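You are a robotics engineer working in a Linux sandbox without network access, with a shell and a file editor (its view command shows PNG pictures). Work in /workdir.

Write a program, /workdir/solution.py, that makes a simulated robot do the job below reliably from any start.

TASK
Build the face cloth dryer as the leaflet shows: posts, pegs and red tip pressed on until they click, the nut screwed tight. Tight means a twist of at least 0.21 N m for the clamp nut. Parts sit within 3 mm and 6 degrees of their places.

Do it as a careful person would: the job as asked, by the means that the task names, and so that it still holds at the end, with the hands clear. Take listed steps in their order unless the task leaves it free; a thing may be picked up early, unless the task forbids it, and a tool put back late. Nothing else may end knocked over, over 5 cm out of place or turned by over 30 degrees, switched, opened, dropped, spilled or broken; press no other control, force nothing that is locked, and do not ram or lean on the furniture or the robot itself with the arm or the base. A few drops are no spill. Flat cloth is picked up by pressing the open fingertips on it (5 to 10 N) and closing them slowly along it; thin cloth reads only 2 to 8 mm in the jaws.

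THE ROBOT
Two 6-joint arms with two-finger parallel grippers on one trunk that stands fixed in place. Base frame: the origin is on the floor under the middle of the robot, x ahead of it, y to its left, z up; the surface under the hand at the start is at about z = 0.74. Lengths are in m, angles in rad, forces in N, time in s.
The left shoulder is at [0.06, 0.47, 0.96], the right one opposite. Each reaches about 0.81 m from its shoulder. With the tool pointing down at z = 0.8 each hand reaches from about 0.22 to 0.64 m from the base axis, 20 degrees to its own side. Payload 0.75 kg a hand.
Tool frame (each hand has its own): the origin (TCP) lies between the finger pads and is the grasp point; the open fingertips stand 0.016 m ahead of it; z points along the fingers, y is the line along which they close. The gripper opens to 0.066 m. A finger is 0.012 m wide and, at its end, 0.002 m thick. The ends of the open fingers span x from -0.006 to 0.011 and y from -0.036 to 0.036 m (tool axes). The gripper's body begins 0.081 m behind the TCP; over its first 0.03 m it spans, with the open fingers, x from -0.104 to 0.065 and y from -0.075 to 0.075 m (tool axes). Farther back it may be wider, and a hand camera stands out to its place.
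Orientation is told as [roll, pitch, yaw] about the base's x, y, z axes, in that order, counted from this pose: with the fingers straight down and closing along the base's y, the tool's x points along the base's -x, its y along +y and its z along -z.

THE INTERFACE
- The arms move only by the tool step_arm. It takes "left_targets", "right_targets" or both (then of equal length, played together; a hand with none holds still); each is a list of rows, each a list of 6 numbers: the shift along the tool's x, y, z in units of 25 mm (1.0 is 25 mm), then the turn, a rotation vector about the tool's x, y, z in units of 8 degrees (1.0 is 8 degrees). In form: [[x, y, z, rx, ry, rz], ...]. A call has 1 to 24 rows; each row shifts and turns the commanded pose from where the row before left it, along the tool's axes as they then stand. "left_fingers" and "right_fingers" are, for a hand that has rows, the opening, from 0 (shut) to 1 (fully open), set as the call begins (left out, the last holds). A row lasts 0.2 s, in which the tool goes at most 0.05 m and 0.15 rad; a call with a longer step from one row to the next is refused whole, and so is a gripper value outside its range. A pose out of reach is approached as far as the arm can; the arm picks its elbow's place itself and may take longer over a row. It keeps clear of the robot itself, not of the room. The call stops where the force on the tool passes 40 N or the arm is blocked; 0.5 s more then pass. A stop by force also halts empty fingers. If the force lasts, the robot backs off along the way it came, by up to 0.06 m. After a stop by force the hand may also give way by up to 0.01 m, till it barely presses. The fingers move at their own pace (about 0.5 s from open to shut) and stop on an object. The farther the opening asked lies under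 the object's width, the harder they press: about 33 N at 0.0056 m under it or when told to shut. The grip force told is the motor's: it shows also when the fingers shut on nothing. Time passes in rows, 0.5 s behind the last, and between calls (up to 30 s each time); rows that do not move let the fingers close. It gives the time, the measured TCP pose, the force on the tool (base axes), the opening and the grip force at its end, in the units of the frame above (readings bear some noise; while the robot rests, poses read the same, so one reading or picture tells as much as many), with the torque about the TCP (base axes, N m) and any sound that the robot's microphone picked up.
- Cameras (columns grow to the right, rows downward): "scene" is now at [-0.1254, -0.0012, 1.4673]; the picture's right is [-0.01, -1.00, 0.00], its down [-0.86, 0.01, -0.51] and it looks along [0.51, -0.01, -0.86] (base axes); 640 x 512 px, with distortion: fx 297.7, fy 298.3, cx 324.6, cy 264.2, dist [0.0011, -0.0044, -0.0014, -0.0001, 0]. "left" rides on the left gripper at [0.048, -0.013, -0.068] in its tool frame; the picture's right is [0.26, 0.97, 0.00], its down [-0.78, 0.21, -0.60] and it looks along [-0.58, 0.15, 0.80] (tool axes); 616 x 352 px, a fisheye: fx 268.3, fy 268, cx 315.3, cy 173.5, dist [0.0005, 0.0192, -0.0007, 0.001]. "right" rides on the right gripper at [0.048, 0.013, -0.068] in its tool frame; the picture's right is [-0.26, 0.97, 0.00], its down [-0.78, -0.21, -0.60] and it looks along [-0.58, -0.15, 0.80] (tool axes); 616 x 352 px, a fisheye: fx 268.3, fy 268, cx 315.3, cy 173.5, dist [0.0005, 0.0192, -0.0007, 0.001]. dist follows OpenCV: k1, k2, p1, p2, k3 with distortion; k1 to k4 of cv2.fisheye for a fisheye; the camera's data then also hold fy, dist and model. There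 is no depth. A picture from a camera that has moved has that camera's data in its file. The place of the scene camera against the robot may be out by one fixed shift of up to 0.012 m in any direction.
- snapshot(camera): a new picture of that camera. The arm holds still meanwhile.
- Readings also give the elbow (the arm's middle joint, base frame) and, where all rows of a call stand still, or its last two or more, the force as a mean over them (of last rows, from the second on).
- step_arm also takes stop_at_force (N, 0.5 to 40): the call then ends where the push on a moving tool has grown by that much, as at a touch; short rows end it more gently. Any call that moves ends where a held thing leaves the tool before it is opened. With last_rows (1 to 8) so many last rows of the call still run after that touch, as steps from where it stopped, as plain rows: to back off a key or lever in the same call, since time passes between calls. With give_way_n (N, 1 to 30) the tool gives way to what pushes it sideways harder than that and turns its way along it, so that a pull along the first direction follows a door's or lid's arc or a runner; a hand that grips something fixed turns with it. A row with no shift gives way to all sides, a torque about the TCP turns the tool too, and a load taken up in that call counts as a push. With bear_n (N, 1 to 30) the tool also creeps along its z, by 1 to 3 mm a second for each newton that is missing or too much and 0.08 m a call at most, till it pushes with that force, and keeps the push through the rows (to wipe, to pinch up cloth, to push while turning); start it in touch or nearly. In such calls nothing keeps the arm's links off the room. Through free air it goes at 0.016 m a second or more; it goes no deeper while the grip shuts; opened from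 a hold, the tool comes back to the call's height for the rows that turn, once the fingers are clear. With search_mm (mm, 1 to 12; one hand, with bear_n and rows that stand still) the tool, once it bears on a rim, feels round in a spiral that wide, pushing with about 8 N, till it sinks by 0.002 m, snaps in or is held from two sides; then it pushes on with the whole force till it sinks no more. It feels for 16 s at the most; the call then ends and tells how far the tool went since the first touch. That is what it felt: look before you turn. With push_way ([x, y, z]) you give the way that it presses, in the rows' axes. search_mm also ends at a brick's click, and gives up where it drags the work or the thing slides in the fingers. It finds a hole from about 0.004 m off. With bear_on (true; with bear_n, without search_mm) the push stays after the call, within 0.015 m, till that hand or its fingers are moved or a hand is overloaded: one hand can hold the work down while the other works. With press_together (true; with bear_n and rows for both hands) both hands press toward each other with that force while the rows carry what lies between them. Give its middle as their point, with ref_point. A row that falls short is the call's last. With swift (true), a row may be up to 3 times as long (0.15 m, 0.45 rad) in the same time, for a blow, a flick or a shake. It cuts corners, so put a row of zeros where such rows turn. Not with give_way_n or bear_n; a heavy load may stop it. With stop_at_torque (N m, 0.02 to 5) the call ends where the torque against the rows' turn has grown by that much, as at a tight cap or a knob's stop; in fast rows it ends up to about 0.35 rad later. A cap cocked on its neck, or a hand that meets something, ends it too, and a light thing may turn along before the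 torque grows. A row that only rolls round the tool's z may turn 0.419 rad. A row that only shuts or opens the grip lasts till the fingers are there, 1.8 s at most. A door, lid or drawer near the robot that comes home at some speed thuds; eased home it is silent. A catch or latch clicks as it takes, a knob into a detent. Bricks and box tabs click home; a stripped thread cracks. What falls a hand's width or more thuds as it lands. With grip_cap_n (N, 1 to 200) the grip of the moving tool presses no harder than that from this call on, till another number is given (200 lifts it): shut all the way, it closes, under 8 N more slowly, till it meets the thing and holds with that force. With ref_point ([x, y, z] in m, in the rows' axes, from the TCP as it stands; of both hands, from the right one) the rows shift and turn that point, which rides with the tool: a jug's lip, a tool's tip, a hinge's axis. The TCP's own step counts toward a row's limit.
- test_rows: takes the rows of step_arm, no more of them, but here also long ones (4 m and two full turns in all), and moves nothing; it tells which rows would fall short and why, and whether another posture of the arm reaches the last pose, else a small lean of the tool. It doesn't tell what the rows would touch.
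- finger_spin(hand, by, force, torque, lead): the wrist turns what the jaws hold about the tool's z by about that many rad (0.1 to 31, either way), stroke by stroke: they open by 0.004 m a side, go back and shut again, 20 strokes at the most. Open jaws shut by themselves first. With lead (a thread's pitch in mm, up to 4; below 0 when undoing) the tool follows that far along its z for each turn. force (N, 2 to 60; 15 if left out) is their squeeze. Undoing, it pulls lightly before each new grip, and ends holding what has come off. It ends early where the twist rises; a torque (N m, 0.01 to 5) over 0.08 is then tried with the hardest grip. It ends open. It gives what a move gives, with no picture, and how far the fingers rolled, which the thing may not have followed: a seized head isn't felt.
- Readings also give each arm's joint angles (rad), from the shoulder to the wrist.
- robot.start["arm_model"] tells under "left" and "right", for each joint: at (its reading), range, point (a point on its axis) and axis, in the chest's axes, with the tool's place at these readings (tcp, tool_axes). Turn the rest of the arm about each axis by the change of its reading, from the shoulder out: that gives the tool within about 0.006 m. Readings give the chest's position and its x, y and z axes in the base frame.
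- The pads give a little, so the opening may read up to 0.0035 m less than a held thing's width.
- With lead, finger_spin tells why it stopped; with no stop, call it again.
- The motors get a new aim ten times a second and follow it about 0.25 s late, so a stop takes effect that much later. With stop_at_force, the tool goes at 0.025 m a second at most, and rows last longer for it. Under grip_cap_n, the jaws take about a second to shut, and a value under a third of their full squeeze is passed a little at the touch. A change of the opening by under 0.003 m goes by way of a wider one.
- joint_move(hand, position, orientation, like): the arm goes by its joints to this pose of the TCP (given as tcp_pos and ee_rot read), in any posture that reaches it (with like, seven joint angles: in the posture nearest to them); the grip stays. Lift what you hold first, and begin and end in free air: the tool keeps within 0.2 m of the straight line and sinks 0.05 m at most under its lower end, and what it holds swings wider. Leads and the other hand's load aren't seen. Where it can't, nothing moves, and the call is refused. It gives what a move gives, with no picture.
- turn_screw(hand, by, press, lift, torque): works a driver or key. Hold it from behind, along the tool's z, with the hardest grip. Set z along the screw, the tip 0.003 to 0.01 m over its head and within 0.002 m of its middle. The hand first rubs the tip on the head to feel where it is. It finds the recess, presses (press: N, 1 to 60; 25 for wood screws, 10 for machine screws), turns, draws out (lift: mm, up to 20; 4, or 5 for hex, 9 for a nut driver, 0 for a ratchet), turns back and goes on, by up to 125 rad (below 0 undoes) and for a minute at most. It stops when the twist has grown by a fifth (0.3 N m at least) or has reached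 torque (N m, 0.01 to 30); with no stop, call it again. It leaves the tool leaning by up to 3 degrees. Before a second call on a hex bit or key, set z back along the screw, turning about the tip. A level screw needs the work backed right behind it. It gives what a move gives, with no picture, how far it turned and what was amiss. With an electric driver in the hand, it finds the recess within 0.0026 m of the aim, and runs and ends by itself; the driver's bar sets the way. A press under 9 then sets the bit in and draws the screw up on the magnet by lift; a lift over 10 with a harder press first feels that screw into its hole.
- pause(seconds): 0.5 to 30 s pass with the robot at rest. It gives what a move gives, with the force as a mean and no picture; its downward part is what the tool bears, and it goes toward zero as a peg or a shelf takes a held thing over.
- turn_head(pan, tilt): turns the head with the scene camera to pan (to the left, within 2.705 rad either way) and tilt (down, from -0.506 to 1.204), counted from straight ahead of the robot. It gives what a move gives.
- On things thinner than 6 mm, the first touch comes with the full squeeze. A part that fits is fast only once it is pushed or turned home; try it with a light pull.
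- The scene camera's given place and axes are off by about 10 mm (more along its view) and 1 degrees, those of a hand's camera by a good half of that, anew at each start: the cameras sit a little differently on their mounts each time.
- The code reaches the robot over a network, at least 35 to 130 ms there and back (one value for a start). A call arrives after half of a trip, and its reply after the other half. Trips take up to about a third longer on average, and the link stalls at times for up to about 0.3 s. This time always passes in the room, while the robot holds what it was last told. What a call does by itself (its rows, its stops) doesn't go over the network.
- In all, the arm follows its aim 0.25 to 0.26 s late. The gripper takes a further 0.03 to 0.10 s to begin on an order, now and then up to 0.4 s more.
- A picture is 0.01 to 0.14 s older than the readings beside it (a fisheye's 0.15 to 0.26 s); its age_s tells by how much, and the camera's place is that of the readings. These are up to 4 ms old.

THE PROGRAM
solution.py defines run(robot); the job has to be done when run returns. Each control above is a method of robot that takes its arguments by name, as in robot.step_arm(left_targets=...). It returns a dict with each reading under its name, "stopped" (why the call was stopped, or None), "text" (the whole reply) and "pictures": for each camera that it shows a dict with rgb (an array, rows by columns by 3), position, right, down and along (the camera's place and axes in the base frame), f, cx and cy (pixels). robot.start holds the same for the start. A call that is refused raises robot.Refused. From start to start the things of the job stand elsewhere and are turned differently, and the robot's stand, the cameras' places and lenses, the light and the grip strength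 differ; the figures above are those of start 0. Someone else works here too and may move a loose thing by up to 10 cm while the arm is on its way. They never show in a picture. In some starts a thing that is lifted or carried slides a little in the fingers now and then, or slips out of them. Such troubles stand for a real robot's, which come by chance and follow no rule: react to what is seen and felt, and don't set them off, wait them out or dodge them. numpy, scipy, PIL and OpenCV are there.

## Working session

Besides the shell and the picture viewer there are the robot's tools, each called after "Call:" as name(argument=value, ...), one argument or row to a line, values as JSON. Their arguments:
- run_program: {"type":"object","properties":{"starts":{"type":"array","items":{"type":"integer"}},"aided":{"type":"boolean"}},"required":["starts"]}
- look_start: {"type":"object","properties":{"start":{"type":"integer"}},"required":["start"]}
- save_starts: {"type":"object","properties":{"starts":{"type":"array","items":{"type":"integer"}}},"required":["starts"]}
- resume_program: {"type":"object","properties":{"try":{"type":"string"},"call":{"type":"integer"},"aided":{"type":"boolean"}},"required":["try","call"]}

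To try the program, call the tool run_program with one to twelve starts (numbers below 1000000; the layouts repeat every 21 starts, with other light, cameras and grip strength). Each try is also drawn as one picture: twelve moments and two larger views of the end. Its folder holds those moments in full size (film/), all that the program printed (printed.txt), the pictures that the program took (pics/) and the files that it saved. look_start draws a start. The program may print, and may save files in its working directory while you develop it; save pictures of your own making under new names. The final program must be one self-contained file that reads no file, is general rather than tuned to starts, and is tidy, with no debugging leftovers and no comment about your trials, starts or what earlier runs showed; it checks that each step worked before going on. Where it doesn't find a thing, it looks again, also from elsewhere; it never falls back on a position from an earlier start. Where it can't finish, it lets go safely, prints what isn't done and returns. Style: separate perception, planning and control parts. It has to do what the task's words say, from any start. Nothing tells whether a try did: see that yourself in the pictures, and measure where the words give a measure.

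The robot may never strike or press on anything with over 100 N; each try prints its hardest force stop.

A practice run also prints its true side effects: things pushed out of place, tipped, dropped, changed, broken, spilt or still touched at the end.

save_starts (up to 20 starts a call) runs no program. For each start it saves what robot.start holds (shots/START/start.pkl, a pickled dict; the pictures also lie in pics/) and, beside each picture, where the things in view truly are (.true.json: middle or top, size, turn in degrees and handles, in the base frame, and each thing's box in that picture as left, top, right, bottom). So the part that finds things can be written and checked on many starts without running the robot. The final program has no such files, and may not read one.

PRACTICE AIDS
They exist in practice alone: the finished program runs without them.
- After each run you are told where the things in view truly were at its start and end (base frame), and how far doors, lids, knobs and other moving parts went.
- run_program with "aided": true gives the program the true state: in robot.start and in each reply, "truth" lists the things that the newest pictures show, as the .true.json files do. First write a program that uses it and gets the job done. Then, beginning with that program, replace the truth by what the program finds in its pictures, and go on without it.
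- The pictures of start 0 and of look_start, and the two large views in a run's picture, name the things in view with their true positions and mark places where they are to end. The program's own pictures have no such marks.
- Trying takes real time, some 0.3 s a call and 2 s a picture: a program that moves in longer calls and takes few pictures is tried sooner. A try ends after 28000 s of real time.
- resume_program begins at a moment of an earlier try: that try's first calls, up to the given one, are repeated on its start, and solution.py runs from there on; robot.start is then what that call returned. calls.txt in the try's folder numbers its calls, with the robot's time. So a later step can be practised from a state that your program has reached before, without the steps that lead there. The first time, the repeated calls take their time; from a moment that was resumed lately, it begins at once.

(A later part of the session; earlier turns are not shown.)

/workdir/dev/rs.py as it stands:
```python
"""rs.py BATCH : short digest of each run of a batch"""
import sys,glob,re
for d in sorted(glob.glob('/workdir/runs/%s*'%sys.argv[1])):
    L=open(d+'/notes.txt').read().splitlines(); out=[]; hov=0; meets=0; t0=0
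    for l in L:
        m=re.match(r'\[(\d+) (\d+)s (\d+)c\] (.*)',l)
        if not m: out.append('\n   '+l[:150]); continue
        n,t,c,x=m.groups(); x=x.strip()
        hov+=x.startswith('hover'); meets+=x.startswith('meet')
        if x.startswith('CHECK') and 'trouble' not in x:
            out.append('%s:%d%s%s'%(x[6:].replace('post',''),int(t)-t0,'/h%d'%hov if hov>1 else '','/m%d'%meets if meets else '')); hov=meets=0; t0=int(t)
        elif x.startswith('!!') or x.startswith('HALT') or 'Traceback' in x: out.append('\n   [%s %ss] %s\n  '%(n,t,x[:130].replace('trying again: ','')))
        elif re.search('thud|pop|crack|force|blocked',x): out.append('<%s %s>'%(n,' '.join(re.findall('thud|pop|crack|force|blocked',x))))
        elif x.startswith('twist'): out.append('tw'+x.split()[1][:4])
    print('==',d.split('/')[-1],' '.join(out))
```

```bash
cd /workdir/src; cat h_planner.py
```

```text
# ======================================================================
# Planning: grasps, routes, places and viewpoints
# ======================================================================

class Trouble(Exception):
    """A step did not go as planned."""


class World:
    """What is known of the table and of the things on it."""

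    def __init__(self, hands):
        self.hands, self.parts = hands, make_parts()
        self.height = 0.74
        self.stand = Body("robot's stand", slab_shape(-300, 190, -700, 700, -300, 0), pose=shift(z=0.85))
        self.table = Body("table", slab_shape(0, 900, 0, 1800, -60, 0))
        self.wall = Body("wall", slab_shape(-700, 900, -200, -30, -100, 900))
        self.neighbour = Body("next table", slab_shape(0, 900, 1270, 1800, 0, 110))
        self.set_table(shift(0.25, -0.59, self.height))
        self.board, self.rack = Body("board", board_shape(), "wood"), Body("rack", rack_shape(), "wood")
        self.leaflet = Body("leaflet", leaflet_shape(), "white")
        self.foot = self.parts["foot"][0]
        self.surveyed = self.foot_placed = False
        self.imagined = []

    def set_table(self, corner):
        """Place the table by its near right corner, with the wall on its right and the next table on its left."""
        self.table.pose = self.wall.pose = self.neighbour.pose = corner
        self.front_edge = corner[0, 3] + corner[0, 1] * (-0.1 - corner[1, 3])

    def things(self, *without):
        """All that has a known place, but for the robot and the bare table."""
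        every = [self.board, self.rack, self.leaflet] + [part for parts in self.parts.values() for part in parts]
        return [body for body in every if body.pose is not None and body not in without]

    def obstacles(self, *without):
        return [self.table, self.stand, self.wall, self.neighbour] + self.imagined + self.things(*without)

    def finished(self, site):
        """The bodies of the dryer as it will stand at this site, by name."""
        bodies = {"foot": [self.foot.moved(frame(self.foot.pose[:3, :3], site))]}
        for name, under, seats in STEPS:
            bodies[name] = [self.parts[name][0].moved(parent.pose @ seat) for parent in bodies[under] for seat in seats]
        return bodies

    @contextmanager
    def imagining(self, dryer, name):
        """Take the dryer as an obstacle, as far as it will be built when the last part of this name is fetched."""
        names = list(dryer)[:list(dryer).index(name) + (len(dryer[name]) > 1)]
        self.imagined = [body for earlier in names for body in dryer[earlier]]
        try:
            yield
        finally:
            self.imagined = []

    def built(self):
        return [self.foot] + [part for parts in self.parts.values() for part in parts if part.parent]

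    def above(self, part):
        """A part of the dryer and all that it carries."""
        return [part] + [body for other in self.built() if other.parent is part for body in self.above(other)]

    def correct(self, part, pose):
        """Give a part of the dryer a new pose. What it carries follows, and a post draws along what is under it."""
        twist, upper = offset(pose, part.pose), self.above(part)
        change = nudge(shift(*part.pose[:3, 3]), twist) @ shift(*-part.pose[:3, 3])
        drawn = shift(*twist[:3] * (part.name != "arm"))
        for body in self.built():
            body.pose = (change if body in upper else drawn) @ body.pose

    def straighten(self):
        """Set the crown upright, and its arms and pegs on their seats but for their swing."""
        post, hub = (self.parts[name][0] for name in ("threaded post", "hub"))
        self.correct(post, frame(turn_onto(post.pose[:3, 2], EZ), hub.middle) @ shift(*-hub.middle) @ post.pose)
        for part in self.parts["arm"] + self.parts["peg"]:
            if part.parent:
                seat = part.parent.pose @ part.seat
                part.pose = seat @ frame(rz(np.clip(offset(part.pose, seat)[5], -0.08, 0.08)))

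    def open_steps(self):
        """The leaflet's steps that are not done: the part's name, and the free places for it."""
        steps = []
        for name, under, seats in STEPS:
            places = [(parent, seat) for parent in self.parts[under] for seat in seats if not any(
                part.parent is parent and np.allclose(part.seat[:3, 3], seat[:3, 3], atol=MM) for part in self.parts[name])]
            steps += [(name, places)] if places else []
        return steps

    def loose(self, *without):
        return [body for body in self.things(self.foot, *without) if isinstance(body, Part) and not body.parent]


class Choices:
    """For each grip of a kind, the cheapest way to take it up or to set it down with one hand."""

    def __init__(self, hand, poses, costs, postures, gaps):
        """costs, postures and gaps have a row for each pose of the part and a column for each grip."""
        self.hand, self.which = hand, costs.argmin(0)
        column = np.arange(costs.shape[1])
        self.poses, self.costs = poses[self.which], costs[self.which, column]
        self.postures, self.gaps = postures[self.which, column], gaps[self.which, column]


class Planner:
    HOVER, LIFT, BACK = 55 * MM, 35 * MM, 35 * MM
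    HANDOVER, REGRASP = 0.9, 1.2

    def __init__(self, world, rng):
        self.world, self.rng = world, rng

    def _choices(self, hand, poses, grips, widths, lift, back, rate, exact=False):
        """Rate all reachable pairs of pose and grip, with the fingers well apart or, failing that, less.

        Exact moves need a well bent wrist.
        """
        tools = (poses[:, None] @ grips).reshape(-1, 4, 4)
        widths = np.tile(widths, len(poses))
        postures, strain = hand.postures(tools, raised(tools, lift), tools @ shift(z=-back))
        strain = strain + 1.5 * exact * ramp(np.abs(postures[:, 4]), 0.6, 0.25)
        live = np.flatnonzero(np.isfinite(strain) & (apply_each(tools, EZ * -0.14)[:, 2] > self.world.height + 0.04))
        tall = self.world.obstacles(*(part for part in self.world.loose() if part.colour or part in (hand.load, hand.other.load)))
        for step in (0, back / 2, back):
            live = live[hand.link_room(hand.nearest(tools[live] @ shift(z=-step), postures[live]), tall, 5 * MM) > 0]
        costs, gaps = np.full(len(tools), np.inf), np.zeros(len(tools))
        for gap, extra in ((Kind.GAP, 0.0), (2.3 * MM, 0.5)):
            cost = strain[live] + extra + rate(tools[live], widths[live], gap)
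            better = cost < costs[live]
            costs[live[better]], gaps[live[better]] = cost[better], gap
            live = live[cost > strain[live] + 0.5]
        shape = (len(poses), len(grips))
        return Choices(hand, poses, costs.reshape(shape), postures.reshape(*shape, 6), gaps.reshape(shape))

    @staticmethod
    def _rate(checks, cost=0.0):
        """Add penalties for lack of room to a cost. Each check: tools, openings, obstacles, least and ample room, weight."""
        cost = cost + np.zeros(len(checks[0][0]))
        for tools, openings, obstacles, least, ample, weight in checks:
            live = np.flatnonzero(np.isfinite(cost))
            room = gripper_room(tools[live], openings[live], obstacles, ample)
            cost[live] += np.where(room > least, weight * ramp(room, ample, least) ** 2, np.inf)
        return cost

    def pickings(self, hand, part, pose=None):
        """The ways to pick the part up from where it lies, or from another pose."""
        kind, pose = part.kind, part.pose if pose is None else pose
        loose = self.world.loose(part)
        firm = self.world.obstacles(part, *loose)

        def rate(tools, widths, gap):
            wide = widths + 2 * gap
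            return self._rate([(tools, wide, firm, 0.6 * MM, 1.2 * MM, 0.2), (tools, widths, firm, 0.4 * MM, 0.5 * MM, 0),
                               (tools @ shift(z=-5 * MM), wide, firm, 0.6 * MM, 4 * MM, 1),
                               (tools, wide, loose, -3 * MM, 3 * MM, 3), (tools, widths, loose, -3 * MM, 1 * MM, 2)] +
                              [(trip, wide, firm + loose, -1 * MM, 4 * MM, 1) for trip in
                               (tools @ shift(z=-15 * MM), tools @ shift(z=-30 * MM), raised(tools, 15 * MM))] +
                              [(trip, wide, firm + loose, 4 * MM, 10 * MM, 0.5) for trip in
                               (tools @ shift(z=-self.HOVER), raised(tools, self.LIFT))])

        tools, widths, costs, _ = kind.approaches
        choices = self._choices(hand, pose @ kind.shape.copies, tools, widths, self.LIFT, self.HOVER, rate)
        under_another = kind.cloud.room(raised(pose, 6 * MM)[None], loose, 0.0)[0] < -1.5 * MM
        choices.costs += costs + 2.0 * under_another
        return choices

    def placings(self, hand, part, goals, joining, held=False):
        """The ways to join the part, or to put it down, at any of the goals; for the grip in hand or for all."""
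        kind, obstacles = part.kind, self.world.obstacles(part)
        if held:
            grips, widths, flaws = hand.grip[None], np.array([hand.width]), np.array([kind.flaw_of(hand.grip)])
        else:
            grips, widths, flaws = kind.grips, kind.widths, kind.flaws + 0.5 * kind.weakness
        flaws = flaws if joining else np.zeros(len(grips))
        lift = kind.lift if joining else self.LIFT
        least, ample = (1.5 * MM, 6 * MM) if joining else (-1 * MM, 0)

        def rate(tools, widths, gap):
            wide = widths + 2 * gap
            return self._rate([(tools, wide, obstacles, least, ample, 0.6)] +
                              [(trip, wide, obstacles, 2 * MM, 6 * MM, 0.4) for trip in
                               (tools @ shift(z=-15 * MM), raised(tools, lift / 2))] +
                              [(trip, wide, obstacles, 4 * MM, 10 * MM, 0.4) for trip in
                               (tools @ shift(z=-self.BACK), raised(tools, lift))])

        poses = (np.array(goals)[:, None] @ kind.shape.copies).reshape(-1, 4, 4)
        usable = np.where(np.isfinite(flaws)[:, None, None], grips, np.nan)
        choices = self._choices(hand, poses, usable, widths, lift, self.BACK, rate, exact=joining)
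        choices.costs += flaws
        choices.which //= len(kind.shape.copies)
        return choices

    @staticmethod
    def partners(kind, grip, width):
        """For each grip of the kind, the cost of sharing the part with this one, and the best copy of it."""
        grips = (kind.shape.copies[:, None] @ kind.grips).reshape(-1, 4, 4)
        wide = np.tile(kind.widths + 2 * kind.GAP, len(kind.shape.copies))
        cost = np.where(grips[:, :3, 2] @ grip[:3, 2] < 0.5, 0.0, np.inf)
        for mine, theirs in ((0, 0), (0, 0.025), (0.025, 0)):
            live = np.flatnonzero(np.isfinite(cost))
            room = gripper_room(grips[live] @ shift(z=-theirs), wide[live],
                                gripper_bodies(grip @ shift(z=-mine), width + 2 * kind.GAP), 12 * MM)
            cost[live] = np.maximum(cost[live], np.where(room > 4 * MM, 0.6 * ramp(room, 12 * MM, 4 * MM), np.inf))
        cost = cost.reshape(-1, len(kind.grips))
        return cost.min(0), cost.argmin(0)

    def prospects(self, part, goals):
        """For each hand and grip, the cost of joining the part with at most 0, 1, 2 and 3 handovers on the way."""
        kind, hands = part.kind, self.world.hands
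        levels = [{hand: self.placings(hand, part, goals, joining=True).costs for hand in hands}]
        for _ in range(0 if kind.stands else 3):
            level = {hand: costs.copy() for hand, costs in levels[-1].items()}
            for hand in hands:
                onward = levels[-1][hand.other] + kind.weakness
                for i in varied(kind.grips, onward, 14):
                    if i not in kind.partners:
                        kind.partners[i] = self.partners(kind, kind.grips[i], kind.widths[i])[0]
                    np.minimum(level[hand], self.HANDOVER + kind.partners[i] + onward[i], out=level[hand])
            levels.append(level)
        return levels

    def best_pick(self, parts, onward, poses=None):
        """Of all parts, hands and grips the cheapest, counting the way onward: cost, part, choices, grip."""
        options = [(np.inf, None, None, None)]
        for part, pose in zip(parts, poses or [None] * len(parts)):
            for hand in self.world.hands:
                if np.isfinite(onward[hand]).any():
                    choices = self.pickings(hand, part, pose)
                    total = choices.costs + onward[hand][part.kind.approaches[3]] + part.failures * self.rng.random(len(choices.costs)) * 0.5
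                    options.append((total.min() + 0.3 * part.failures, part, choices, total.argmin()))
        return min(options, key=lambda option: option[0])

    def ways_to_lie(self, hand):
        """Lists of turns in which to put the held part down: as it is best taken again, flat anyhow, and as low as the grip allows."""
        shape = hand.load.shape
        yield None
        if not hand.load.kind.stands:
            corners, turns = np.vstack(shape.corners) - shape.middle, Rotation.random(600, self.rng).as_matrix()
            yield [R for R in shape.rests if np.ptp(corners @ R[2]) < 1.1 * shape.radius]
            for steep in (0.65, 0.9):
                yield sorted(turns[turns[:, 2] @ hand.grip[:3, 2] < -steep], key=lambda R: np.ptp(corners @ R[2]))[:3]

    def spots(self, part, rate, keep_off=(), lying=None):
        """For one free place after another, best first by their rating, the poses in which the part may rest there."""
        world, shape, cloud = self.world, part.shape, part.kind.cloud
        boards = [world.board, world.rack]
        others = world.things(part, *boards) + list(keep_off)
        places = apply(world.table.pose, grid([0.03, 0.05 + shape.radius, 0], [0.5, 1.08 - shape.radius, 0], 0.012).reshape(-1, 3))
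        places[:, 2] = ground_at(places, boards, world.height)
        room = np.min([body.shape.distance(apply(inv(body.pose), places + EZ * height))
                       for body in others for height in (4 * MM, 12 * MM)], 0)
        score = np.where(room > 0.02, rate(places) + 0.5 * ramp(room - shape.radius, 0.045, 0), np.inf)
        corners = np.vstack(shape.corners) - shape.middle
        lying = lying or (shape.rests[:1] if part.kind.stands else shape.rests[1:3])
        turns = [rz(yaw) @ R for R in lying for yaw in np.arange(0, 360, 30 if shape.symmetry == 1 else 360) * DEG]
        rests = np.array([frame(R, -EZ * (corners @ R[2]).min()) for R in turns])
        outlines = corners @ rests[:, :3, :3].transpose(0, 2, 1) * (1 + 8 * MM / shape.radius)
        for i in np.argsort(score)[:np.isfinite(score).sum()]:
            if np.isfinite(score[i]):
                around = places[i] + outlines
                level = (ground_at(around, boards, world.height) == places[i, 2]) & (around[..., 0] > world.front_edge + 0.01)
                poses = shift(*places[i]) @ rests[level.all(1)] @ shift(*-shape.middle)
                poses = poses[cloud.room(raised(poses, 8 * MM), boards, 8 * MM) > 7 * MM]
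                poses = poses[cloud.room(poses, others, 15 * MM) > 14 * MM]
                if len(poses):
                    score[np.linalg.norm(places - places[i], axis=1) < 0.04] = np.inf
                    yield list(poses)

    def handy_spots(self, part, hand, site, keep_off=(), lying=None):
        """Free places that are easy for this hand, not far from the part and not near the dryer's site or the table's edge."""
        def rate(places):
            from_site, from_part = (np.linalg.norm((places - point)[:, :2], axis=1) for point in (site, part.middle))
            at_edge = ramp(places[:, 0] - self.world.front_edge - part.shape.radius, 0.06, 0) * (3 if lying else 0.5)
            return 8 * np.abs(hand.reach(places) - 0.42) + 2 * ramp(from_site, 0.3, 0.1) + from_part + at_edge

        return self.spots(part, rate, keep_off, lying)

    def best_move(self, part, poses):
        """The cheapest way for one hand to take the part to one of these poses: cost, choices, grip."""
        ends = {hand: self.placings(hand, part, poses, joining=False).costs for hand in self.world.hands}
        imagined, self.world.imagined = self.world.imagined, []
        cost, _, choices, i = self.best_pick([part], ends)
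        self.world.imagined = imagined
        return cost, choices, i

    def ferry_spots(self, part, onward):
        """Free places, best first, from which a hand can take the part onward; and what that costs."""
        receiver = min(onward, key=lambda hand: onward[hand].min())
        near_part = receiver.reach(part.middle) < 0.7

        def rate(places):
            far = [hand.reach(places) for hand in (receiver, receiver.other)]
            return 3 * ramp(far[0], 0.48, 0.75) ** 2 + (0.2 if near_part else 2) * ramp(far[1], 0.5, 0.75) ** 2

        spots = list(islice(self.spots(part, rate), 8))
        costs = [self.best_pick([part], onward, poses[:1])[0] for poses in spots]
        return [(costs[i], spots[i]) for i in np.argsort(costs) if np.isfinite(costs[i])]

    def _drag_ways(self, part):
        """Free straight ways along which a part may be dragged, best first by how it can be taken at their end."""
        world, cloud, others = self.world, part.kind.cloud, self.world.things(part) + [self.world.wall]
        ways = np.array([[*way, 0] for length in (0.03, 0.055, 0.09) for way in regular(24, length)])
        stations = np.array([shift(*way * share + EZ * 3 * MM) for way in ways for share in np.linspace(0, 1, 8)]) @ part.pose
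        room = cloud.room(stations, others, 2.5 * MM).reshape(len(ways), -1)
        ways = ways[(room.min(1) > room[:, 0] - MM) & (part.middle[0] + ways[:, 0] > world.front_edge + part.shape.radius)]
        reach = np.min([hand.reach(part.middle + ways) for hand in world.hands], 0)
        best = np.argsort(np.abs(reach - 0.45))[:10]
        anyhow = {hand: np.zeros(len(part.kind.grips)) for hand in world.hands}
        costs = [min(self.best_pick([part], anyhow, [shift(*way) @ part.pose])[0], 3) for way in ways[best]]
        return ways[best[np.argsort(costs + 10 * np.abs(reach[best] - 0.45))]]

    def dragging(self, part, count=3000):
        """How to drag a part with the shut fingertips pressed on its top: hand, posture, tool and way; or None."""
        world, skin = self.world, apply(part.pose, part.kind.cloud.points.reshape(-1, 3))
        spine, obstacles = part.pose @ (shift(*part.shape.middle) if part.shape.spine is None else part.shape.spine), world.obstacles(part)
        spots = apply(spine, EZ * self.rng.uniform(-0.3, 0.3, (count, 1)) * part.shape.radius)
        spots[:, 2] = skin[np.argsort(np.linalg.norm(skin[:, :2] - spine[:2, 3], axis=1))[:len(skin) // 5], 2].max()
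        hand = min(world.hands, key=lambda hand: hand.reach(part.middle))
        tools = self._pointing(hand, spots, [-0.8, -1.1, -np.pi], [0.8, 0, np.pi])
        tools[:, :3, 3] = spots - tools[:, :3, :3] @ FINGERTIP + np.abs(tools[:, 2, :1]) * EZ * 5 * MM
        for way in self._drag_ways(part):
            stations = [shift(*way * share - unit(way) * 3 * MM) @ tools for share in (0, 0.5, 1)]
            postures, costs = hand.postures(*stations, raised(stations[0], self.LIFT), raised(stations[-1], self.LIFT))
            costs = self._rate([(station, np.zeros(count), obstacles, 1.5 * MM, 8 * MM, 0.5) for station in stations], costs)
            costs[hand.link_room(np.nan_to_num(postures), obstacles, 5 * MM) <= 0] = np.inf
            if np.isfinite(costs.min()):
                return hand, postures[costs.argmin()], stations[0][costs.argmin()], way
        return None

    def meeting(self, giver, grip, count=12000):
        """Postures of both hands for a handover to this grip, or None."""
        world, taker, part = self.world, giver.other, giver.load
        poses = np.tile(np.eye(4), (count, 1, 1))
        poses[:, :3, :3] = Rotation.random(count, self.rng).as_matrix()
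        poses[:, :3, 3] = self.rng.uniform([world.front_edge + 0.1, -0.25, world.height + 0.1],
                                           [world.front_edge + 0.28, 0.25, world.height + 0.52], (count, 3))
        poses = poses @ shift(*-part.shape.middle)
        mine, theirs = poses @ giver.grip, poses @ grip
        (given, cost), (taken, strain) = (hand.postures(tools, tools @ shift(z=-self.HOVER))
                                          for hand, tools in ((giver, mine), (taker, theirs)))
        cost = cost + strain + 1.5 * poses[:, 2, 3] + 0.05 * np.abs(given - giver.joints).max(1)
        order, obstacles = np.argsort(np.nan_to_num(cost, nan=np.inf))[:np.isfinite(cost).sum()], world.obstacles(part)
        for first in range(0, len(order), 300):
            best = order[first:first + 300]
            for hand, q in ((giver, given), (taker, taken)):
                best = best[hand.room(q[best], obstacles, 31 * MM) > 30 * MM]
            for i in best:
                if min(giver.link_room(given[i], taker.bodies(taken[i]), 0.02)[0],
                       taker.link_room(taken[i], giver.bodies(given[i]), 0.02)[0]) > 0.01:
                    return given[i], taken[i]
        return None

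    def _pointing(self, hand, targets, low, high):
        """Randomly turned tool frames; their yaw counts from the bearing of each target, their pitch from straight down."""
        bearing = np.arctan2(*(targets - hand.shoulder)[:, 1::-1].T)
        angles = self.rng.uniform(low, high, (len(targets), 3)) + bearing[:, None] * EX
        tools = np.tile(np.eye(4), (len(targets), 1, 1))
        tools[:, :3, :3] = Rotation.from_euler("ZYZ", angles + [0, np.pi, 0]).as_matrix()
        return tools

    def views(self, hand, targets, distances, elevations, obstacles, margin):
        """Random free postures, one try for each target, from which the camera looks at it; and their strain."""
        mount = hand.rig.mount
        tools = self._pointing(hand, targets, [-1.3, -1.7, -np.pi], [1.3, 0.5, np.pi])
        sight = tools[:, :3, :3] @ mount[:3, :3] @ unit([0, -0.2, 1])
        eyes = targets - sight * self.rng.uniform(*distances, (len(targets), 1))
        tools[:, :3, 3] = eyes - tools[:, :3, :3] @ mount[:3, 3]
        steep = np.arcsin(-sight[:, 2]) / DEG
        postures, strain = hand.postures(tools[(steep > elevations[0]) & (steep < elevations[1])])
        postures, strain = postures[np.isfinite(strain)], strain[np.isfinite(strain)]
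        free = hand.room(postures, obstacles, margin + MM) > margin
        return postures[free], strain[free]

    def best_view(self, hand, points, blockers, obstacles, eye, depth):
        """A posture from which the camera sees most of these points, across the sight from another eye; or None."""
        middle = points.mean(0)
        near = 0.1 + np.ptp(points, axis=0).max() / 3
        postures, strain = self.views(hand, np.tile(middle, (1200, 1)), (near, near + depth), (10, 60), obstacles, 22 * MM)
        eyes = (hand.tools(postures) @ hand.rig.mount)[:, :3, 3]
        cost = 0.4 * strain + 0.12 * np.abs(postures - hand.joints).max(1) + 4 * np.linalg.norm(eyes - middle, axis=1)
        cost += 0.8 * (unit(eyes - middle) @ unit(eye - middle)) ** 2
        best = np.argsort(cost)[:40]
        hidden = np.array([hidden_share(points, eyes[i], blockers) for i in best])
        return postures[best[np.argmin(cost[best] + 2 * hidden)]] if len(best) else None

    def survey_views(self, hands, lenses, cells, count, obstacles):
        """For each hand a round of varied postures; together they see each cell from several sides."""
        options = []
        for hand in hands:
            targets = cells[self.rng.integers(len(cells), size=1500)]
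            postures, strain = self.views(hand, targets, (0.2, 0.33), (42, 80), obstacles, 30 * MM)
            for q, cost, camera in list(zip(postures, strain, hand.tools(postures) @ hand.rig.mount))[:250]:
                seen, lens = apply(inv(camera), cells), lenses[hand]
                sharp = np.minimum(1, (0.26 / np.linalg.norm(seen, axis=1)) ** 2.5)
                options.append((hand, q, cost, camera, lens.lookup(lens.clear, lens.pixels(seen)) * sharp))
        rounds, covering = {hand: [] for hand in hands}, np.zeros(len(cells))
        if not options:
            return rounds
        sights, turns = np.array([o[4] for o in options]), np.array([o[3][:3, :3] for o in options])
        appeal = np.exp(-0.4 * np.array([o[2] for o in options]))
        for _ in range(count):
            best = np.argmax(appeal * (np.exp(-covering / 1.5) * (1 - np.exp(-sights / 1.5))).sum(1))
            hand, q = options[best][:2]
            rounds[hand].append(q)
            covering += sights[best]
            alike = ramp((turns * turns[best]).sum((1, 2)), 1.8, 3)
            appeal *= np.where([o[0] is hand for o in options], 0.9 - 0.45 * alike, 1)
        return {hand: shortest_round(hand.joints, postures) for hand, postures in rounds.items()}

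    def foot_site(self, lenience):
        """Where the foot should stand, or may stay: one hand must reach straight down onto the nut, and the other come near."""
        world = self.world
        left, right = world.board.middle[1], world.rack.middle[1]
        places = grid([world.front_edge + 0.055, right, 0], [0.65, left, 0], 2 * MM).reshape(-1, 3) + EZ * world.height
        places = np.vstack([places, world.foot.pose[:3, 3]])
        reach = np.sort([hand.reach(places) for hand in world.hands], 0)
        cost = np.maximum(reach[0, :, None] - [0.475, 0.495, 0.52], 0) @ [12, 60, 90] + 2 * reach[1] - 0.7 * (places[:, 1] > 0)
        cost += np.maximum(world.front_edge + [0.09, 0.07, 0.045] - places[:, :1], 0) @ [20, 50, 300]
        for board in (world.board, world.rack):
            beside = np.abs(apply(inv(board.pose), places[:-1]) - board.shape.middle) - (board.shape.high - board.shape.middle)
            cost[:-1] += np.where(np.linalg.norm(np.maximum(beside[:, :2], 0), axis=1) > 0.088, 0, 50)
        cost[-1] -= lenience
        return places[cost.argmin()]

    def crown_pose(self):
        """The threaded post, which is round, turned so that the crown on it leaves no peg's place hard to reach."""
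        world, seats = self.world, {name: seats[0] for name, _, seats in STEPS}
        poses = [world.parts["threaded post"][0].pose @ frame(rz(turn)) for turn in np.arange(0, 360, 10) * DEG]
        costs = [min(self.placings(hand, world.parts["peg"][0], [pose @ seats["hub"] @ seats["arm"] @ seats["peg"]], True).costs.min()
                     for hand in world.hands) for pose in poses]
        worst = np.minimum(costs, 5).reshape(6, -1).max(0)
        return poses[np.argmin(2 * worst + np.roll(worst, 1) + np.roll(worst, -1))]


def varied(grips, costs, count):
    """The indices of some cheap grips that differ from each other."""
    costs, chosen = costs.copy(), []
    while len(chosen) < count and np.isfinite(costs.min()):
        i = costs.argmin()
        chosen.append(i)
        apart = np.linalg.norm(grips[:, :3, 2] - grips[i, :3, 2], axis=1) + np.linalg.norm(grips[:, :3, 3] - grips[i, :3, 3], axis=1) / 0.04
        costs += 0.3 * ramp(apart, 0.9, 0.2)
        costs[i] = np.inf
    return chosen


def shortest_round(start, postures):
    """The postures in an order that keeps the way from the start short."""
    ordered, left = [start], list(postures)
    while left:
        ordered.append(left.pop(int(np.argmin([np.abs(q - ordered[-1]).max() for q in left]))))
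    return ordered[1:]


def hidden_share(points, eye, blockers):
    hidden = np.zeros(len(points), bool)
    for body in blockers:
        back = inv(body.pose)
        hidden |= body.shape.hides(apply(back, points), apply(back, eye))
    return hidden.mean()
```

```bash
cd /workdir/dev; python rs.py 031 | cut -c1-200 | head -150
```

```text
== 031_start16 survey:176 foot:229 dish1:60 short1:51 coupler1:56 threaded1:53 hub1:75 
   [397 712s] !! the arm is not where it was seen
   arm1:115 arm2:78/h2 arm3:46 
   [550 967s] !! the arm is not seen in the right hand
   <601 thud> 
   [604 1051s] !! the arm is not on its seat
   arm4:269/h2/m5 
   [734 1284s] !! the arm cannot be joined as it lies in the fingers
   arm5:173/h2/m3 
   [798 1394s] !! the arm is not where it was seen
   
   [820 1441s] !! the arm is not where it was seen
   arm6:181/m2 cover1:64 
   [983 1704s] !! the nut is not seen on its thread
   
   [994 1728s] !! the fingers are blocked on their way to the nut
   
   [1091 1866s] !! the nut slipped out of the right hand
   tw0.01 tw0.31 nut1:270 redtip1:56 peg1:65/m1 peg2:71/m1 
   [1240 2096s] !! the peg is not where it was seen
   peg3:143/m2 peg4:100/m2 peg5:90/m2 
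   [1509 2570s] !! the hands cannot meet to pass the peg
   
   [1536 2611s] !! the peg cannot be joined as it lies in the fingers
   peg6:285/m6 
   [1598 2719s] !! the dryer is built
  
== 031_start17 survey:173 foot:105 dish1:60 short1:49 coupler1:41 threaded1:50 hub1:54 arm1:53 arm2:66/m1 arm3:49 
   [442 720s] !! the arm slipped out of the right hand
   arm4:126/m1 arm5:67/m1 arm6:73/m1 cover1:56 
   [778 1212s] !! the nut slipped out of the left hand
   tw-0.0 tw0.38 nut1:215 redtip1:50 peg1:56 peg2:51 peg3:70/m1 peg4:76/m1 
   [1038 1605s] !! a view is left out: there is no free way for the left arm
   peg5:118/m2 peg6:122/m3 
   [1141 1789s] !! the dryer is built
  
== 031_start18 survey:82 foot:86 dish1:44 short1:40 coupler1:61 threaded1:39 
   [209 361s] !! the hub is not where it was seen
   
   [272 486s] !! the hub has missed its joint
   hub1:222/h4 arm1:57 arm2:55 arm3:86/m1 
   [481 835s] !! the hands cannot meet to pass the arm
   arm4:159/m5 arm5:94/m2 arm6:88/m2 cover1:49 
   [831 1345s] !! the nut slipped out of the right hand
   
   [844 1370s] !! the fingers are blocked on their way to the nut
   tw0.01 tw0.43 nut1:235 redtip1:57 peg1:44 peg2:73/m1 peg3:51 peg4:82/m1 peg5:62/m1 peg6:88/m2 
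   [1163 1863s] !! the dryer is built
  
== 031_start19 survey:179 foot:340 dish1:60 short1:43 coupler1:45 threaded1:39 hub1:69/h2 arm1:46 arm2:58 arm3:56 arm4:103/m2 
   [684 1126s] !! the arm has missed its joint
   arm5:120/h2/m1 arm6:100/m2 cover1:55 
   [941 1558s] !! the nut is not where it was seen
   
   [1014 1695s] !! the nut is not where it was seen
   
   [1316 2277s] !! the nut could not be brought into a good grip
   
   [1416 2468s] !! the nut is not where it was seen
   
   [1461 2563s] !! no nut is to be found
   
   [1461 2563s] !! not done: nut (1 to go), red tip (1 to go), peg (6 to go)
  
== 031_start22 survey:91 foot:152 dish1:54 short1:53 coupler1:44 threaded1:52 hub1:89/h2 arm1:65 arm2:81/m1 arm3:70/m1 arm4:89/m1 arm5:79/m1 arm6:128/h2/m2 cover1:58 
   [680 1138s] !! the nut cannot be joined as it lies in the fingers
   
   [680 1138s] !! the nut cannot be joined in this grip
   
   [680 1138s] !! the nut cannot be joined in this grip
   
   [680 1138s] !! the nut cannot be joined in this grip
   
   [818 1343s] !! the nut slipped out of the left hand
   
   [835 1380s] !! the nut slipped out of the left hand
   
   [848 1401s] !! the nut slipped out of the left hand
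   
   [862 1416s] !! the fingers missed the nut
   nut1:314 
   [888 1456s] !! the red tip and the threaded post are not seen as expected
   
   [897 1474s] !! the red tip and the threaded post are not seen as expected
   
   [905 1483s] !! the red tip and the threaded post are not seen as expected
   
   [915 1502s] !! the red tip and the threaded post are not seen as expected
   
   [942 1550s] !! the red tip and the threaded post are not seen as expected
   
   [951 1571s] !! not done: red tip (1 to go), peg (6 to go), the nut is not surely home
  
== 031_start33 survey:84 foot:889 dish1:48 short1:51 coupler1:51 threaded1:45 hub1:86 arm1:56 arm2:48 arm3:60 
   [804 1439s] !! the arm is not where it was seen
   
   [822 1478s] !! the arm is not where it was seen
   arm4:173/h2 
   [920 1637s] !! there is no free way for the right arm
   arm5:150/m2 arm6:103/m2 cover1:51 tw-0.0 tw0.38 nut1:205 redtip1:52 peg1:47 peg2:59 peg3:121/m3 peg4:98/m2 peg5:98/m2 
   [1614 2736s] !! there is no way to take the peg
   
   [1698 2900s] !! there is no way to take the peg
   
   [1699 2900s] HALT time
  
== 031_start34 survey:84 foot:174 dish1:51 short1:50 coupler1:68 threaded1:47 hub1:57 arm1:54 arm2:56 arm3:52 arm4:66/m1 arm5:70/m1 arm6:65/m1 cover1:58 tw0.01 tw0.32 nut1:196 
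   [734 1155s] !! the red tip is not where it was seen
   redtip1:80 peg1:53 peg2:46 peg3:68/m1 peg4:62/m1 
   [972 1522s] !! a view is left out: there is no free way for the left arm
   peg5:121/m2 peg6:89/m2 
   [1052 1677s] !! the dryer is built
  
== 031_start35 survey:187 <137 blocked> foot:127 dish1:58 short1:49 coupler1:41 threaded1:35 hub1:103/h3 arm1:83/m1 arm2:79/m1 arm3:69/m1 arm4:64/m1 arm5:79/m1 arm6:83/m1 cover1:59 tw-0.0 tw0.38 nut1:
   [905 1366s] !! the peg is not where it was seen
   peg1:103/m1 peg2:72/m1 peg3:55 peg4:78/m1 
   [1130 1723s] !! the peg cannot be joined as it lies in the fingers
   
   [1181 1794s] !! the hands cannot meet to pass the peg
   peg5:211/m6 
   [1232 1876s] !! no peg is to be found
   peg6:195/m2 
   [1353 2081s] !! the dryer is built
  
== 031_start36 survey:185 foot:240 dish1:61 short1:45 coupler1:46 threaded1:51 
   [394 688s] !! the hub cannot be joined as it lies in the fingers
   
   [394 688s] !! the hub cannot be joined in this grip
   
   [394 688s] !! the hub cannot be joined in this grip
   
   [394 688s] !! the hub cannot be joined in this grip
   hub1:147/h2 arm1:57 arm2:54 arm3:101/m2 
   [637 1088s] !! the arm and the hub are not seen as expected
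   arm4:155/m2 arm5:108/m2 
   [736 1250s] !! no arm is to be found
   
   [775 1328s] !! no arm is to be found
   
   [804 1387s] !! no arm is to be found
   
   [832 1444s] !! no arm is to be found
   
   [860 1497s] !! no arm is to be found
   
   [860 1497s] !! not done: arm (1 to go), cover (1 to go), nut (1 to go), red tip (1 to go), peg (6 to go)
  
```

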